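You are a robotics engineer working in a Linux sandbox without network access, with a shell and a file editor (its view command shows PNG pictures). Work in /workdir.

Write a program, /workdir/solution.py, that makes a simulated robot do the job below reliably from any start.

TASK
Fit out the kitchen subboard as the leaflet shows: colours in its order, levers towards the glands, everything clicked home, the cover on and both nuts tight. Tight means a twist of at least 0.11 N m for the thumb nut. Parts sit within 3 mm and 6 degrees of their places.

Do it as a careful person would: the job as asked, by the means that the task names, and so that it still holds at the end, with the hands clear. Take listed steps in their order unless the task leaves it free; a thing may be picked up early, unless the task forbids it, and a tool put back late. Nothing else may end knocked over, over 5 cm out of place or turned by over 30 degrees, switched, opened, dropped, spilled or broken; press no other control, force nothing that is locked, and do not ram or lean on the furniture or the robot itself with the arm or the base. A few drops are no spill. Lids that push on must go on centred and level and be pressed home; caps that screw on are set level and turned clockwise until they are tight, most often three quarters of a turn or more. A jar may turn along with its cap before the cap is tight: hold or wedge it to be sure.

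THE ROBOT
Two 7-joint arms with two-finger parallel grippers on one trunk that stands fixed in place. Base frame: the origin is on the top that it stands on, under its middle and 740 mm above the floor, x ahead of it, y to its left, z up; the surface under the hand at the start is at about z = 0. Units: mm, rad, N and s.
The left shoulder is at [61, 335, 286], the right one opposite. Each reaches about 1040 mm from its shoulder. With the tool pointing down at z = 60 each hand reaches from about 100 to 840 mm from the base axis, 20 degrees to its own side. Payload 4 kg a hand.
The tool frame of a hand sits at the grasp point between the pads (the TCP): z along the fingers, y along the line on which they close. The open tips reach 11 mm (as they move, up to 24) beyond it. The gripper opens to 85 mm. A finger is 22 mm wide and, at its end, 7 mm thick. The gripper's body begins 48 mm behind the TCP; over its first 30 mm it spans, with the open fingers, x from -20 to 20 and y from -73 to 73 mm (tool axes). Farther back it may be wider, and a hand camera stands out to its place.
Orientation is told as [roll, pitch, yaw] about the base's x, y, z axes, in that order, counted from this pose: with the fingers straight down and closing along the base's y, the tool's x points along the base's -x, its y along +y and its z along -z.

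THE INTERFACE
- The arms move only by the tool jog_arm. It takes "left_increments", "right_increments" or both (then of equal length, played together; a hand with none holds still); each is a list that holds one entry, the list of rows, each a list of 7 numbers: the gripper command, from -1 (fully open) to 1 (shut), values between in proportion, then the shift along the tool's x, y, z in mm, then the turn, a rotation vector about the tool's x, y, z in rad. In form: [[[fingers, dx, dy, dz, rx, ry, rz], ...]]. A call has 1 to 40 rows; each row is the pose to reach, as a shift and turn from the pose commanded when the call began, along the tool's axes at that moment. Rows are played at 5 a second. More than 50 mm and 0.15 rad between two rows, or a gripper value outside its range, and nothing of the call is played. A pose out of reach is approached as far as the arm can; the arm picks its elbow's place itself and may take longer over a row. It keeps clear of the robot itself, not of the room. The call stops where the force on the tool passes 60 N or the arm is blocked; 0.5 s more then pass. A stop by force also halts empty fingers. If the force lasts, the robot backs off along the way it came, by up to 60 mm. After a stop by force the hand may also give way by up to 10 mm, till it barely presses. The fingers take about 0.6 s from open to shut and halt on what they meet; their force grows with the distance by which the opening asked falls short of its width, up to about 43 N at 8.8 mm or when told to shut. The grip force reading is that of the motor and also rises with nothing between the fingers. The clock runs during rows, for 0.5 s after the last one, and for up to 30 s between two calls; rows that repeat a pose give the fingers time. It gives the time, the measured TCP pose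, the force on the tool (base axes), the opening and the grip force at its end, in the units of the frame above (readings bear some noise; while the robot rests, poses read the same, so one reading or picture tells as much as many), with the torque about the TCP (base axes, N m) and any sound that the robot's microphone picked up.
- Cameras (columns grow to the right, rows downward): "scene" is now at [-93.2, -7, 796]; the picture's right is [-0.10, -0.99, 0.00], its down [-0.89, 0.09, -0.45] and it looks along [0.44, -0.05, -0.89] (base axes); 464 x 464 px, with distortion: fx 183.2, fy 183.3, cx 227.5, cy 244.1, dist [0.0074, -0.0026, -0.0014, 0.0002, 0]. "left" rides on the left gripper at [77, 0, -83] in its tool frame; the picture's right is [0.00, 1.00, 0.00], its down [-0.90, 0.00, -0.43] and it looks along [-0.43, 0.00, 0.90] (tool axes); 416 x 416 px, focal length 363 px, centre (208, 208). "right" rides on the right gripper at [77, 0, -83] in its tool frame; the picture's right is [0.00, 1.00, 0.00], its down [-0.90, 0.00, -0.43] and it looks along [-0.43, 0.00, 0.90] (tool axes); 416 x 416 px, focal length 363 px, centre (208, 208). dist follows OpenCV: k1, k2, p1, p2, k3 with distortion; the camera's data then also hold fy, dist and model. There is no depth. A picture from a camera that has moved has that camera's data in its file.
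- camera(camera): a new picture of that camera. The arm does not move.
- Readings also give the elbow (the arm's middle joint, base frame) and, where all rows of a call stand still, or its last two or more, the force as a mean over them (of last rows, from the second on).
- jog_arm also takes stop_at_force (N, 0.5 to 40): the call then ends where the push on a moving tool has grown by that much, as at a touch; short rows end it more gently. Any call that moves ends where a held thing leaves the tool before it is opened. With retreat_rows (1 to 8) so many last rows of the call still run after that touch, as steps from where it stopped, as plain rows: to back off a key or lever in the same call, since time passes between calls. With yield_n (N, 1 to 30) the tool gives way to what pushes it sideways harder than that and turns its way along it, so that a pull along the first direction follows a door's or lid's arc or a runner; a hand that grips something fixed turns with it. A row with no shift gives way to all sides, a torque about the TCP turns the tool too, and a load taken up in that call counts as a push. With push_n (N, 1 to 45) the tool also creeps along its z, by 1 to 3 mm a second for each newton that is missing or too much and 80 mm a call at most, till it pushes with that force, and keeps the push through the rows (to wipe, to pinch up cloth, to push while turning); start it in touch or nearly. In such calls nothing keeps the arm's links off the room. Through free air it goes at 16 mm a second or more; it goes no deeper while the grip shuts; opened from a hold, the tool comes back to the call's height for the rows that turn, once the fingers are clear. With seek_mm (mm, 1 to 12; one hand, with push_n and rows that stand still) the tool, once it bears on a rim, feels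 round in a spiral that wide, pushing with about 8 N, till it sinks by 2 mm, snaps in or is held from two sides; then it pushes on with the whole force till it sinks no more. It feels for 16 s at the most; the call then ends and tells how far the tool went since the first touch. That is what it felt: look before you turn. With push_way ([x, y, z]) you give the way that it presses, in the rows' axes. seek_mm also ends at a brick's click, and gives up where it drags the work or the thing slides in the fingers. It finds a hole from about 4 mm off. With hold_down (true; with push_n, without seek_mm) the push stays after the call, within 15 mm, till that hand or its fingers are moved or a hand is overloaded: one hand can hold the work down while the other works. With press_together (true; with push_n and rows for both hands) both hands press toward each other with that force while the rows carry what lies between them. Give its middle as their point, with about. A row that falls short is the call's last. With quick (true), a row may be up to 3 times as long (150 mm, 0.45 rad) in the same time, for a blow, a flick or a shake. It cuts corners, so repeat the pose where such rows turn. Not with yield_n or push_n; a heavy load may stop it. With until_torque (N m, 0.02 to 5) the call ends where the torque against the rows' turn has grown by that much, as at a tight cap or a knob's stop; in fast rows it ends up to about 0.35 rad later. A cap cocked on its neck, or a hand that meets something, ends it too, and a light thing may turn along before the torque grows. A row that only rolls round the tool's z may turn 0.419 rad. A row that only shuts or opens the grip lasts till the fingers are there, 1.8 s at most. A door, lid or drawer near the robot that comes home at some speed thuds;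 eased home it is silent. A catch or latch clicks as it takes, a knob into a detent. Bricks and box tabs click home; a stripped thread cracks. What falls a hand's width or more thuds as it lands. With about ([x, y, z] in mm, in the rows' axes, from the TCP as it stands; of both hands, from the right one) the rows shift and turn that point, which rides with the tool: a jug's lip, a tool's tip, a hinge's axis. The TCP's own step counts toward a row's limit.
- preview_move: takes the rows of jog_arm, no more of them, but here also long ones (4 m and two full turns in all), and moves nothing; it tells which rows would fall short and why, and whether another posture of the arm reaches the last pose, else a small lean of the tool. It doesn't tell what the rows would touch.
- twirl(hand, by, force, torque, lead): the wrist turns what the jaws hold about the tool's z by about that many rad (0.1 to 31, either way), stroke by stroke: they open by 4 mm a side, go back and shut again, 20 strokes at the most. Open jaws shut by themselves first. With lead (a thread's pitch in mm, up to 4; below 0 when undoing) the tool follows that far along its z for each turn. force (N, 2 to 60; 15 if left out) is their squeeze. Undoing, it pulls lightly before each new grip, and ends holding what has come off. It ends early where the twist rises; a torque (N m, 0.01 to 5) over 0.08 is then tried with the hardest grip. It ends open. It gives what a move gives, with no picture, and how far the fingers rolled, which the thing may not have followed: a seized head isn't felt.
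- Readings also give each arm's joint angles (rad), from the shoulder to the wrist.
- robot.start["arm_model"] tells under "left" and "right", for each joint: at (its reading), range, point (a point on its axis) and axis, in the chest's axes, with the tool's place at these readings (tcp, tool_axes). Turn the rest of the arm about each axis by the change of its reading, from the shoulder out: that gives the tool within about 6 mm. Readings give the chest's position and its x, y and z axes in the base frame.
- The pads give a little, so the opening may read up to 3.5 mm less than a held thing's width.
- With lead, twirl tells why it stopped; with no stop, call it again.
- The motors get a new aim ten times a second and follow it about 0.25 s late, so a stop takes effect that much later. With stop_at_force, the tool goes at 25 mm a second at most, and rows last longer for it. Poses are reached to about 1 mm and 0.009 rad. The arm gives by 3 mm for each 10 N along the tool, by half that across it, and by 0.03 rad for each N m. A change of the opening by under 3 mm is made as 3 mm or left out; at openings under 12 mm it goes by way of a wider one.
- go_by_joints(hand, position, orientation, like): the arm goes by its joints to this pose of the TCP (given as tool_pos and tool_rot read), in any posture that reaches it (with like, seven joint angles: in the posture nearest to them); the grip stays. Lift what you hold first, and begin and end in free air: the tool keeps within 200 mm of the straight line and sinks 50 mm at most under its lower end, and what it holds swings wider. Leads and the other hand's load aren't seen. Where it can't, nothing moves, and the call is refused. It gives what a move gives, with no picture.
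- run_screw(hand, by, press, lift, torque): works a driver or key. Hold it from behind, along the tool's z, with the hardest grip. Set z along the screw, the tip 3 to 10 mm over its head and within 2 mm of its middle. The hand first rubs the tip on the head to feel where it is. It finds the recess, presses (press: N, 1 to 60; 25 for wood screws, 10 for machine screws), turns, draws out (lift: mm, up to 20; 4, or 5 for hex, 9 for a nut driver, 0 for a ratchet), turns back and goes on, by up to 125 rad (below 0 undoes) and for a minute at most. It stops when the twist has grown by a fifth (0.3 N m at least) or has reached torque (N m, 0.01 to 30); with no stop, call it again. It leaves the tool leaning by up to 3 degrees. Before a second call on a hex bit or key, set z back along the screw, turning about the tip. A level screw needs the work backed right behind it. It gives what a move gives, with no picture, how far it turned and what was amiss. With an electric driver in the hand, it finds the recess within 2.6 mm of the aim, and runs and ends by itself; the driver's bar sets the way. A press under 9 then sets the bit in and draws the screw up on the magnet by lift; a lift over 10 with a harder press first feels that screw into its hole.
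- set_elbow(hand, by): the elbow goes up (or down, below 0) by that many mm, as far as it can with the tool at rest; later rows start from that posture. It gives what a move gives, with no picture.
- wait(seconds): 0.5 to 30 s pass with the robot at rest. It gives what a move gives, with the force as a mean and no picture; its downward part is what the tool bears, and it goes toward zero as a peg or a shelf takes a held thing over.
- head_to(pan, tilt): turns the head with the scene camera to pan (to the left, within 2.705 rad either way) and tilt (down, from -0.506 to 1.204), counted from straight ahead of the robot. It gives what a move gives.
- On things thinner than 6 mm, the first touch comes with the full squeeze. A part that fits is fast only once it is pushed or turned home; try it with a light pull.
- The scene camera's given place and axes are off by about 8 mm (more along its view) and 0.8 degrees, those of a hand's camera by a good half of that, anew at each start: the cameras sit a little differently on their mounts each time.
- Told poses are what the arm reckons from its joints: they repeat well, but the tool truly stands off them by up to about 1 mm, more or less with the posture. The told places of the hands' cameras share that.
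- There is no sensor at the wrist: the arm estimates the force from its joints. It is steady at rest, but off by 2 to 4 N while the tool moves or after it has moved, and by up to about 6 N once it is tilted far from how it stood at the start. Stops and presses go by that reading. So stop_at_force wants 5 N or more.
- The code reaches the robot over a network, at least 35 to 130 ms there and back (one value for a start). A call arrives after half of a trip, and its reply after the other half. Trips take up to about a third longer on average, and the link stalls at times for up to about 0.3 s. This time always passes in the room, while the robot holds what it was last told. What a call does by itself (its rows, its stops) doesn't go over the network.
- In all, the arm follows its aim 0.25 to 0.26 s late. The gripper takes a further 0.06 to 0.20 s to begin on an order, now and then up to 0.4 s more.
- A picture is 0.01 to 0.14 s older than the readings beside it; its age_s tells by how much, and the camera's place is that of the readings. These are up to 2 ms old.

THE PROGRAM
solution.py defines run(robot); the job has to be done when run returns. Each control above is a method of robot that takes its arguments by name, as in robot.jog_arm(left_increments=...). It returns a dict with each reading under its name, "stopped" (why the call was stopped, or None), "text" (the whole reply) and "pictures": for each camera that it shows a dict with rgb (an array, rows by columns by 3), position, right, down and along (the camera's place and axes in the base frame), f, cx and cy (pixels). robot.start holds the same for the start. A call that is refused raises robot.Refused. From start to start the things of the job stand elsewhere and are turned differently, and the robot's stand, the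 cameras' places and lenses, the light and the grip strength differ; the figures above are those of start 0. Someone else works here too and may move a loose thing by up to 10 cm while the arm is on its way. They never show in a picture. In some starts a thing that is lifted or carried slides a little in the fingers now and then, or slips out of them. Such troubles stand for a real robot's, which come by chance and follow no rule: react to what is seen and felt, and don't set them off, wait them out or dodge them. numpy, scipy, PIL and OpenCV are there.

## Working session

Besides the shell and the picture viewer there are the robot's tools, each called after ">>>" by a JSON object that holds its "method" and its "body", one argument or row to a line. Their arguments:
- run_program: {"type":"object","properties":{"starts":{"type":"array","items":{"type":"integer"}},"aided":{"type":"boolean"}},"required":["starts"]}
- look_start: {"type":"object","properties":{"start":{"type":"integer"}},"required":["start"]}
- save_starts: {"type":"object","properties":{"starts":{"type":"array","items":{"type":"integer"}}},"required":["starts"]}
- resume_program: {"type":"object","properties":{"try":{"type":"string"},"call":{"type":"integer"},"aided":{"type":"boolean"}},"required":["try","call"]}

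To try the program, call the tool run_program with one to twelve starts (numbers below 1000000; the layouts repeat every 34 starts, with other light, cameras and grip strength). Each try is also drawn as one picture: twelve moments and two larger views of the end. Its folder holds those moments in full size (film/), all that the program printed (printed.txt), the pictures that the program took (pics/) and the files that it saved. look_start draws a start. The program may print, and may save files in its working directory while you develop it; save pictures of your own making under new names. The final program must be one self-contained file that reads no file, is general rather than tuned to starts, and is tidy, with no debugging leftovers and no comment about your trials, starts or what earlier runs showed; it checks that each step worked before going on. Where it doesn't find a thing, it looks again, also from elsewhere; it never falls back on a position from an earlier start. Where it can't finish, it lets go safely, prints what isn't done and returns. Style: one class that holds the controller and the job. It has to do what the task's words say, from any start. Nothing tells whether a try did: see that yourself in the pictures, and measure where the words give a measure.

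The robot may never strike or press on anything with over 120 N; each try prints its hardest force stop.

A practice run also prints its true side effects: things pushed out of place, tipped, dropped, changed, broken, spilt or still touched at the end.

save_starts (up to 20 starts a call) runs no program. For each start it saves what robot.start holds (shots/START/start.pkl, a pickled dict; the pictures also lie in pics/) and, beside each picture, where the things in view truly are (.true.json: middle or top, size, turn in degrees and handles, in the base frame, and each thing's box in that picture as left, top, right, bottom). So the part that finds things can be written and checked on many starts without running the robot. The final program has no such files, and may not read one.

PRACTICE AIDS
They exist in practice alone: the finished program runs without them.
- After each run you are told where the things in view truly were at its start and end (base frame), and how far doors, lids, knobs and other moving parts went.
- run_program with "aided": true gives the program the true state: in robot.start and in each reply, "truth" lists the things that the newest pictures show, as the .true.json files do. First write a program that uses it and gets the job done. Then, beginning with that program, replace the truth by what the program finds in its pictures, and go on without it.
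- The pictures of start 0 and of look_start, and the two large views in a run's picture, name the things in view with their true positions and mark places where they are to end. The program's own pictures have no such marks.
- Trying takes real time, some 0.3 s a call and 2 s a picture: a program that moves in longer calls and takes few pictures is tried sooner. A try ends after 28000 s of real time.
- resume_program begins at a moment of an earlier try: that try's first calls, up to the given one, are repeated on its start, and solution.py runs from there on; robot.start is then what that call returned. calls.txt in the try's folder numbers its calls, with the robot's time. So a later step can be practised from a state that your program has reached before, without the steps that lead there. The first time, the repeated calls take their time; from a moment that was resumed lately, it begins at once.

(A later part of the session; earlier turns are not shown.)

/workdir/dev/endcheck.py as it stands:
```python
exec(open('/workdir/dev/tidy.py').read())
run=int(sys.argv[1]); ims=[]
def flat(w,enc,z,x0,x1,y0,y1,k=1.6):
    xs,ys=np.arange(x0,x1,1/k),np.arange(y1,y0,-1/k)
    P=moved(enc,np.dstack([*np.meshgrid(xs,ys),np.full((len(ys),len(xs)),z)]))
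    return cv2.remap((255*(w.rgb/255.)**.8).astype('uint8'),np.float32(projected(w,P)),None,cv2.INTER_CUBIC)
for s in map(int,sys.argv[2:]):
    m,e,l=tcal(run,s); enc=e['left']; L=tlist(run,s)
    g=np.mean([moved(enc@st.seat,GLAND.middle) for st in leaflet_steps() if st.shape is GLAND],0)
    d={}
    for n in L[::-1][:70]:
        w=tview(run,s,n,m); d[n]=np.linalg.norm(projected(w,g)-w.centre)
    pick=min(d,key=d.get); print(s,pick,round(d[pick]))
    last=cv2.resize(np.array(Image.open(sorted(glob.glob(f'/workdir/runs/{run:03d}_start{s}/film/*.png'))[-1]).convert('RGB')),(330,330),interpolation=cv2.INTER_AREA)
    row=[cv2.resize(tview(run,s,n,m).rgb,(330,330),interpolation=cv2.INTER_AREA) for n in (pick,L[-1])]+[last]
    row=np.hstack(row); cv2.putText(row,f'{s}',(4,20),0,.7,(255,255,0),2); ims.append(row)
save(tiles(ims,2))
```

>>> {"method": "run_program", "body": {
  "starts": [612,615,621,627,633,637,639,643],
  "aided": false
}}

```text
start 612: the program ran to its end; ended at 1967 s after 736 calls; force stops 0; side effects: none; picture: runs/041_start612/film.png
truly, at the start (base frame, mm): cable gland middle [116.0, -105.0, 10.0], turned -25.0 degrees; cable gland middle [201.0, -216.0, 10.0], turned 137.0 degrees; cable gland middle [320.0, -297.0, 10.0], turned 125.0 degrees; cable gland middle [147.0, -184.0, 10.0], turned -91.0 degrees; board cover middle [398.0, -449.0, 23.0], turned 4.0 degrees; red main switch middle [375.0, 322.0, 38.0], turned -90.0 degrees; black safety module middle [242.0, 367.0, 18.0], turned 101.0 degrees; green breaker middle [347.0, 216.0, 38.0], turned -102.0 degrees; green breaker middle [163.0, 143.0, 38.0], turned -78.0 degrees; blue breaker middle [396.0, 87.0, 38.0], turned -99.0 degrees; blue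 breaker middle [178.0, 263.0, 38.0], turned -108.0 degrees; blue breaker middle [406.0, 136.0, 38.0], turned -80.0 degrees; orange breaker middle [140.0, -32.0, 38.0], turned -89.0 degrees; yellow breaker middle [275.0, 165.0, 38.0], turned -93.0 degrees; yellow breaker middle [156.0, 84.0, 38.0], turned -102.0 degrees; end bracket middle [629.0, 242.0, 5.0], turned 102.0 degrees
truly, at the end (base frame, mm): cable gland middle [239.0, -163.0, 20.0], turned -90.0 degrees; board cover middle [326.0, -100.0, 53.0], turned 90.0 degrees; red main switch middle [327.0, -10.0, 45.0], turned -90.0 degrees; black safety module middle [327.0, -46.0, 45.0], turned -90.0 degrees; green breaker middle [327.0, -73.0, 45.0], turned -90.0 degrees; green breaker middle [327.0, -91.0, 45.0], turned -90.0 degrees; blue breaker middle [327.0, -127.0, 45.0], turned -90.0 degrees; blue breaker middle [327.0, -145.0, 45.0], turned -89.0 degrees; blue breaker middle [327.0, -109.0, 45.0], turned -90.0 degrees; orange breaker middle [327.0, -163.0, 45.0], turned -90.0 degrees; yellow breaker middle [327.0, -181.0, 45.0], turned -90.0 degrees; yellow breaker middle [327.0, -199.0, 45.0], turned -90.0 degrees; thumb nut middle [263.0, 16.0, 70.0], turned 21.0 degrees; thumb nut middle [391.0, -216.0, 70.0], turned -123.0 degrees
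Trying again: the blue bar couldn't be taken as planned.
Trying again: the arm didn't get where it should.
Trying again: the blue bar has slid in the fingers.
Trying again: the blue breaker couldn't be taken as planned.
Trying again: the blue breaker slipped out.

start 615: the program ran to its end; ended at 1839 s after 659 calls; force stops 0; side effects: none; picture: runs/041_start615/film.png
truly, at the start (base frame, mm): cable gland middle [193.0, -70.0, 10.0], turned 58.0 degrees; cable gland middle [377.0, -218.0, 10.0], turned 64.0 degrees; cable gland middle [428.0, 108.0, 10.0], turned -69.0 degrees; cable gland middle [229.0, -244.0, 10.0], turned -7.0 degrees; board cover middle [386.0, -438.0, 23.0], turned 169.0 degrees; red main switch middle [420.0, 493.0, 18.0], turned -126.0 degrees; green breaker middle [344.0, 310.0, 38.0], turned -91.0 degrees; green breaker middle [120.0, 188.0, 38.0], turned -55.0 degrees; blue breaker middle [347.0, 202.0, 38.0], turned -84.0 degrees; blue breaker middle [198.0, 382.0, 38.0], turned -106.0 degrees; blue breaker middle [335.0, 248.0, 38.0], turned -98.0 degrees; orange breaker middle [146.0, 93.0, 38.0], turned -99.0 degrees; yellow breaker middle [370.0, 361.0, 38.0], turned -115.0 degrees; yellow breaker middle [167.0, 284.0, 38.0], turned -77.0 degrees; end bracket middle [559.0, 294.0, 5.0], turned 78.0 degrees; blue neutral bar middle [572.0, 397.0, 7.0], turned -163.0 degrees
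truly, at the end (base frame, mm): cable gland middle [238.0, -21.0, 20.0], turned 90.0 degrees; cable gland middle [238.0, 63.0, 20.0], turned -90.0 degrees; board cover middle [328.0, -1.0, 53.0], turned -90.0 degrees; red main switch middle [327.0, 90.0, 45.0], turned -90.0 degrees; black safety module middle [327.0, 54.0, 45.0], turned -90.0 degrees; green breaker middle [327.0, 27.0, 45.0], turned -90.0 degrees; green breaker middle [327.0, 9.0, 45.0], turned -90.0 degrees; blue breaker middle [327.0, -9.0, 45.0], turned -90.0 degrees; blue breaker middle [327.0, -45.0, 45.0], turned -91.0 degrees; blue breaker middle [327.0, -27.0, 45.0], turned -90.0 degrees; orange breaker middle [327.0, -63.0, 45.0], turned -90.0 degrees; yellow breaker middle [327.0, -81.0, 45.0], turned -90.0 degrees; yellow breaker middle [327.0, -99.0, 45.0], turned -90.0 degrees; thumb nut middle [263.0, 116.0, 70.0], turned 89.0 degrees; thumb nut middle [391.0, -116.0, 70.0], turned 52.0 degrees
Trying again: the end bracket has slid in the fingers.

start 621: the program ran to its end; ended at 1752 s after 660 calls; force stops 0; side effects: none; picture: runs/041_start621/film.png
truly, at the start (base frame, mm): cable gland middle [191.0, -285.0, 10.0], turned -41.0 degrees; cable gland middle [435.0, -472.0, 10.0], turned -74.0 degrees; board cover middle [259.0, -718.0, 23.0], turned -140.0 degrees; red main switch middle [391.0, 161.0, 18.0], turned 53.0 degrees; black safety module middle [678.0, -11.0, 18.0], turned 87.0 degrees; green breaker middle [391.0, 14.0, 38.0], turned -78.0 degrees; green breaker middle [212.0, -45.0, 38.0], turned -97.0 degrees; blue breaker middle [345.0, -102.0, 38.0], turned -78.0 degrees; blue breaker middle [194.0, 52.0, 38.0], turned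 -96.0 degrees; blue breaker middle [368.0, -57.0, 38.0], turned -86.0 degrees; orange breaker middle [142.0, -150.0, 38.0], turned -88.0 degrees; yellow breaker middle [432.0, 65.0, 38.0], turned -97.0 degrees; yellow breaker middle [202.0, -3.0, 38.0], turned -92.0 degrees; end bracket middle [447.0, -196.0, 5.0], turned -18.0 degrees; blue neutral bar middle [533.0, -58.0, 7.0], turned -162.0 degrees; green earth bar middle [99.0, 78.0, 7.0], turned 149.0 degrees
truly, at the end (base frame, mm): cable gland middle [239.0, -279.0, 20.0], turned 90.0 degrees; cable gland middle [239.0, -237.0, 20.0], turned -90.0 degrees; cable gland middle [238.0, -321.0, 20.0], turned 90.0 degrees; cable gland middle [239.0, -363.0, 20.0], turned -90.0 degrees; board cover middle [328.0, -300.0, 53.0], turned -90.0 degrees; red main switch middle [327.0, -210.0, 45.0], turned -90.0 degrees; black safety module middle [327.0, -246.0, 45.0], turned -90.0 degrees; green breaker middle [327.0, -273.0, 45.0], turned -90.0 degrees; green breaker middle [327.0, -291.0, 45.0], turned -90.0 degrees; blue breaker middle [327.0, -309.0, 45.0], turned -90.0 degrees; blue breaker middle [327.0, -345.0, 45.0], turned -90.0 degrees; blue breaker middle [327.0, -327.0, 45.0], turned -90.0 degrees; orange breaker middle [327.0, -363.0, 45.0], turned -90.0 degrees; yellow breaker middle [327.0, -381.0, 45.0], turned -90.0 degrees; yellow breaker middle [327.0, -399.0, 45.0], turned -90.0 degrees; thumb nut middle [391.0, -416.0, 70.0], turned -164.0 degrees
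Trying again: the fingers missed the green bar.

start 627: the program ran to its end; ended at 1746 s after 618 calls; force stops 0; side effects: none; picture: runs/041_start627/film.png
truly, at the start (base frame, mm): cable gland middle [173.0, -56.0, 10.0], turned 120.0 degrees; cable gland middle [116.0, -134.0, 10.0], turned -167.0 degrees; cable gland middle [125.0, -260.0, 10.0], turned -13.0 degrees; cable gland middle [175.0, -184.0, 10.0], turned 98.0 degrees; board cover middle [329.0, -470.0, 23.0], turned 79.0 degrees; red main switch middle [544.0, 288.0, 18.0], turned 84.0 degrees; black safety module middle [350.0, 356.0, 18.0], turned 74.0 degrees; green breaker middle [355.0, 221.0, 38.0], turned -87.0 degrees; green breaker middle [201.0, 167.0, 38.0], turned -91.0 degrees; blue breaker middle [372.0, 100.0, 38.0], turned -72.0 degrees; blue breaker middle [129.0, 240.0, 38.0], turned -72.0 degrees; blue breaker middle [448.0, 170.0, 38.0], turned -90.0 degrees; orange breaker middle [144.0, 58.0, 38.0], turned -111.0 degrees; yellow breaker middle [394.0, 272.0, 38.0], turned -94.0 degrees; yellow breaker middle [254.0, 217.0, 38.0], turned -112.0 degrees; end bracket middle [502.0, -131.0, 5.0], turned 7.0 degrees
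truly, at the end (base frame, mm): cable gland middle [239.0, -121.0, 20.0], turned 90.0 degrees; cable gland middle [239.0, -163.0, 20.0], turned -90.0 degrees; board cover middle [328.0, -98.0, 53.0], turned 90.0 degrees; red main switch middle [327.0, -10.0, 45.0], turned -90.0 degrees; black safety module middle [327.0, -46.0, 45.0], turned -90.0 degrees; green breaker middle [327.0, -73.0, 45.0], turned -90.0 degrees; green breaker middle [327.0, -91.0, 45.0], turned -90.0 degrees; blue breaker middle [327.0, -109.0, 45.0], turned -90.0 degrees; blue breaker middle [327.0, -145.0, 45.0], turned -90.0 degrees; blue breaker middle [327.0, -127.0, 45.0], turned -90.0 degrees; orange breaker middle [327.0, -163.0, 45.0], turned -90.0 degrees; yellow breaker middle [327.0, -199.0, 45.0], turned -90.0 degrees; yellow breaker middle [327.0, -181.0, 45.0], turned -90.0 degrees; thumb nut middle [391.0, -216.0, 70.0], turned -177.0 degrees; thumb nut middle [263.0, 16.0, 70.0], turned -115.0 degrees

start 633: the program ran to its end; ended at 2251 s after 803 calls; force stops 0; side effects: none; picture: runs/041_start633/film.png
truly, at the start (base frame, mm): cable gland middle [185.0, -42.0, 10.0], turned 5.0 degrees; cable gland middle [203.0, 44.0, 10.0], turned 9.0 degrees; cable gland middle [224.0, 125.0, 10.0], turned 125.0 degrees; cable gland middle [320.0, -82.0, 10.0], turned -179.0 degrees; board cover middle [391.0, -273.0, 23.0], turned -72.0 degrees; red main switch middle [510.0, 560.0, 18.0], turned 121.0 degrees; black safety module middle [86.0, 489.0, 18.0], turned -18.0 degrees; green breaker middle [345.0, 416.0, 38.0], turned -92.0 degrees; green breaker middle [246.0, 354.0, 38.0], turned -77.0 degrees; blue breaker middle [436.0,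 294.0, 38.0], turned -122.0 degrees; blue breaker middle [215.0, 463.0, 38.0], turned -123.0 degrees; blue breaker middle [437.0, 366.0, 38.0], turned -109.0 degrees; orange breaker middle [175.0, 231.0, 38.0], turned -78.0 degrees; yellow breaker middle [356.0, 461.0, 38.0], turned -92.0 degrees; yellow breaker middle [227.0, 403.0, 38.0], turned -96.0 degrees; end bracket middle [72.0, 214.0, 5.0], turned -163.0 degrees
truly, at the end (base frame, mm): cable gland middle [238.0, 37.0, 20.0], turned 90.0 degrees; cable gland middle [239.0, 164.0, 20.0], turned -90.0 degrees; cable gland middle [239.0, 121.0, 20.0], turned 90.0 degrees; cable gland middle [239.0, 79.0, 20.0], turned -90.0 degrees; board cover middle [327.0, 100.0, 53.0], turned 90.0 degrees; red main switch middle [327.0, 190.0, 45.0], turned -90.0 degrees; black safety module middle [327.0, 154.0, 45.0], turned -90.0 degrees; green breaker middle [327.0, 109.0, 45.0], turned -90.0 degrees; green breaker middle [327.0, 127.0, 45.0], turned -90.0 degrees; blue breaker middle [327.0, 73.0, 45.0], turned -90.0 degrees; blue breaker middle [327.0, 55.0, 45.0], turned -90.0 degrees; blue breaker middle [327.0, 91.0, 45.0], turned -90.0 degrees; orange breaker middle [327.0, 37.0, 45.0], turned -90.0 degrees; yellow breaker middle [327.0, 19.0, 45.0], turned -90.0 degrees; yellow breaker middle [327.0, 1.0, 45.0], turned -90.0 degrees; thumb nut middle [391.0, -16.0, 70.0], turned 68.0 degrees
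Trying again: the yellow breaker couldn't be taken as planned.
Trying again: the thumb nut slipped out.
Trying again: the thumb nut slipped out.

start 637: the program ran to its end; ended at 2286 s after 841 calls; force stops 0; side effects: none; picture: runs/041_start637/film.png
truly, at the start (base frame, mm): cable gland middle [493.0, -64.0, 10.0], turned -156.0 degrees; cable gland middle [222.0, -344.0, 10.0], turned 141.0 degrees; cable gland middle [343.0, -101.0, 10.0], turned -39.0 degrees; cable gland middle [156.0, -238.0, 10.0], turned 83.0 degrees; board cover middle [228.0, -672.0, 23.0], turned 37.0 degrees; red main switch middle [467.0, 23.0, 18.0], turned -13.0 degrees; black safety module middle [534.0, 129.0, 18.0], turned 7.0 degrees; green breaker middle [361.0, 15.0, 38.0], turned -94.0 degrees; green breaker middle [114.0, -72.0, 38.0], turned -56.0 degrees; blue breaker middle [424.0, -126.0, 38.0], turned -106.0 degrees; blue breaker middle [118.0, 40.0, 38.0], turned -103.0 degrees; blue breaker middle [287.0, -39.0, 38.0], turned -88.0 degrees; orange breaker middle [172.0, -180.0, 38.0], turned -98.0 degrees; yellow breaker middle [293.0, 86.0, 38.0], turned -105.0 degrees; yellow breaker middle [230.0, -85.0, 38.0], turned -91.0 degrees; end bracket middle [420.0, 165.0, 5.0], turned 32.0 degrees
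truly, at the end (base frame, mm): cable gland middle [239.0, -237.0, 20.0], turned 90.0 degrees; cable gland middle [239.0, -363.0, 20.0], turned -90.0 degrees; cable gland middle [239.0, -279.0, 20.0], turned -90.0 degrees; cable gland middle [239.0, -321.0, 20.0], turned 90.0 degrees; board cover middle [327.0, -299.0, 53.0], turned 90.0 degrees; red main switch middle [327.0, -210.0, 45.0], turned -90.0 degrees; black safety module middle [327.0, -246.0, 45.0], turned -90.0 degrees; green breaker middle [327.0, -273.0, 45.0], turned -90.0 degrees; green breaker middle [327.0, -291.0, 45.0], turned -90.0 degrees; blue breaker middle [327.0, -327.0, 45.0], turned -90.0 degrees; blue breaker middle [327.0, -345.0, 45.0], turned -90.0 degrees; blue breaker middle [327.0, -309.0, 45.0], turned -90.0 degrees; orange breaker middle [327.0, -363.0, 45.0], turned -90.0 degrees; yellow breaker middle [327.0, -381.0, 45.0], turned -89.0 degrees; yellow breaker middle [327.0, -399.0, 45.0], turned -90.0 degrees; end bracket middle [327.0, -413.0, 24.0], turned 91.0 degrees
Trying again: the gland slipped out.
Trying again: the blue breaker has slid in the fingers.
Trying again: the yellow breaker slipped out.
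Trying again: the end bracket slipped out.

start 639: the program ran to its end; ended at 1792 s after 663 calls; force stops 0; side effects: none; picture: runs/041_start639/film.png
truly, at the start (base frame, mm): cable gland middle [219.0, -401.0, 10.0], turned -5.0 degrees; cable gland middle [382.0, -382.0, 10.0], turned -111.0 degrees; cable gland middle [384.0, -431.0, 10.0], turned -109.0 degrees; cable gland middle [290.0, -45.0, 10.0], turned -72.0 degrees; board cover middle [240.0, -608.0, 23.0], turned -78.0 degrees; red main switch middle [110.0, 149.0, 18.0], turned -165.0 degrees; black safety module middle [532.0, 110.0, 18.0], turned -54.0 degrees; green breaker middle [361.0, 104.0, 38.0], turned -96.0 degrees; green breaker middle [239.0, 35.0, 38.0], turned -93.0 degrees; blue breaker middle [374.0, 15.0, 38.0], turned -96.0 degrees; blue breaker middle [221.0, 194.0, 38.0], turned -120.0 degrees; blue breaker middle [406.0, 62.0, 38.0], turned -95.0 degrees; orange breaker middle [157.0, -43.0, 38.0], turned -104.0 degrees; yellow breaker middle [362.0, 189.0, 38.0], turned -72.0 degrees; yellow breaker middle [216.0, 93.0, 38.0], turned -101.0 degrees; end bracket middle [457.0, 253.0, 5.0], turned 176.0 degrees
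truly, at the end (base frame, mm): cable gland middle [239.0, -263.0, 20.0], turned 90.0 degrees; cable gland middle [239.0, -137.0, 20.0], turned -90.0 degrees; cable gland middle [239.0, -179.0, 20.0], turned -90.0 degrees; cable gland middle [239.0, -221.0, 20.0], turned -90.0 degrees; board cover middle [328.0, -201.0, 53.0], turned -90.0 degrees; red main switch middle [327.0, -110.0, 45.0], turned -90.0 degrees; black safety module middle [327.0, -146.0, 45.0], turned -90.0 degrees; green breaker middle [327.0, -173.0, 45.0], turned -90.0 degrees; green breaker middle [327.0, -191.0, 45.0], turned -90.0 degrees; blue breaker middle [327.0, -245.0, 45.0], turned -90.0 degrees; blue breaker middle [327.0, -209.0, 45.0], turned -90.0 degrees; blue breaker middle [327.0, -227.0, 45.0], turned -90.0 degrees; orange breaker middle [327.0, -263.0, 45.0], turned -90.0 degrees; yellow breaker middle [327.0, -281.0, 45.0], turned -90.0 degrees; yellow breaker middle [327.0, -299.0, 45.0], turned -90.0 degrees; thumb nut middle [391.0, -316.0, 70.0], turned -172.0 degrees
Trying again: the thumb nut couldn't be taken as planned.

start 643: the program ran to its end; ended at 2268 s after 820 calls; force stops 0; side effects: none; picture: runs/041_start643/film.png
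truly, at the start (base frame, mm): cable gland middle [442.0, 121.0, 10.0], turned -95.0 degrees; cable gland middle [171.0, 120.0, 10.0], turned 127.0 degrees; cable gland middle [299.0, -218.0, 10.0], turned 11.0 degrees; board cover middle [381.0, -456.0, 23.0], turned 105.0 degrees; red main switch middle [71.0, 156.0, 18.0], turned -120.0 degrees; black safety module middle [439.0, 468.0, 18.0], turned -8.0 degrees; green breaker middle [335.0, 304.0, 38.0], turned -83.0 degrees; green breaker middle [194.0, 240.0, 38.0], turned -95.0 degrees; blue breaker middle [352.0, 192.0, 38.0], turned -104.0 degrees; blue breaker middle [173.0, 365.0, 38.0], turned -126.0 degrees; blue breaker middle [333.0, 262.0, 38.0], turned -85.0 degrees; orange breaker middle [210.0, 196.0, 38.0], turned -91.0 degrees; yellow breaker middle [338.0, 378.0, 38.0], turned -115.0 degrees; yellow breaker middle [220.0, 294.0, 38.0], turned -92.0 degrees; end bracket middle [118.0, 11.0, 5.0], turned -87.0 degrees; blue neutral bar middle [488.0, 272.0, 7.0], turned 100.0 degrees
truly, at the end (base frame, mm): board cover middle [327.0, 0.0, 53.0], turned 90.0 degrees; red main switch middle [327.0, 90.0, 45.0], turned -90.0 degrees; black safety module middle [327.0, 54.0, 45.0], turned -90.0 degrees; green breaker middle [327.0, 27.0, 45.0], turned -90.0 degrees; green breaker middle [327.0, 9.0, 45.0], turned -90.0 degrees; blue breaker middle [327.0, -27.0, 45.0], turned -90.0 degrees; blue breaker middle [327.0, -45.0, 45.0], turned -90.0 degrees; blue breaker middle [327.0, -9.0, 45.0], turned -90.0 degrees; orange breaker middle [327.0, -63.0, 45.0], turned -90.0 degrees; yellow breaker middle [327.0, -99.0, 45.0], turned -90.0 degrees; yellow breaker middle [327.0, -81.0, 45.0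], turned -90.0 degrees; thumb nut middle [391.0, -116.0, 70.0], turned -91.0 degrees; thumb nut middle [263.0, 116.0, 70.0], turned -31.0 degrees
Trying again: the blue bar slipped out.
Trying again: the gland slipped out.
Trying again: the red module slipped out.
Trying again: the green breaker slipped out.
Trying again: the green breaker slipped out.
```

```bash
cd /workdir; export OMP_NUM_THREADS=1; cmp solution.py runs/041_start612/solution.py && echo same; cd dev; S="612 615 621 627 633 637 639 643"; python3 endcheck.py 041 $S; cp /tmp/a.png /tmp/e1.png; python3 endcheck2.py 041 $S; cp /tmp/a.png /tmp/e2.png
```

```text
same
612 706 3
615 610 2
621 619 9
627 574 6
633 643 11
637 804 1
639 617 5
643 796 4
```

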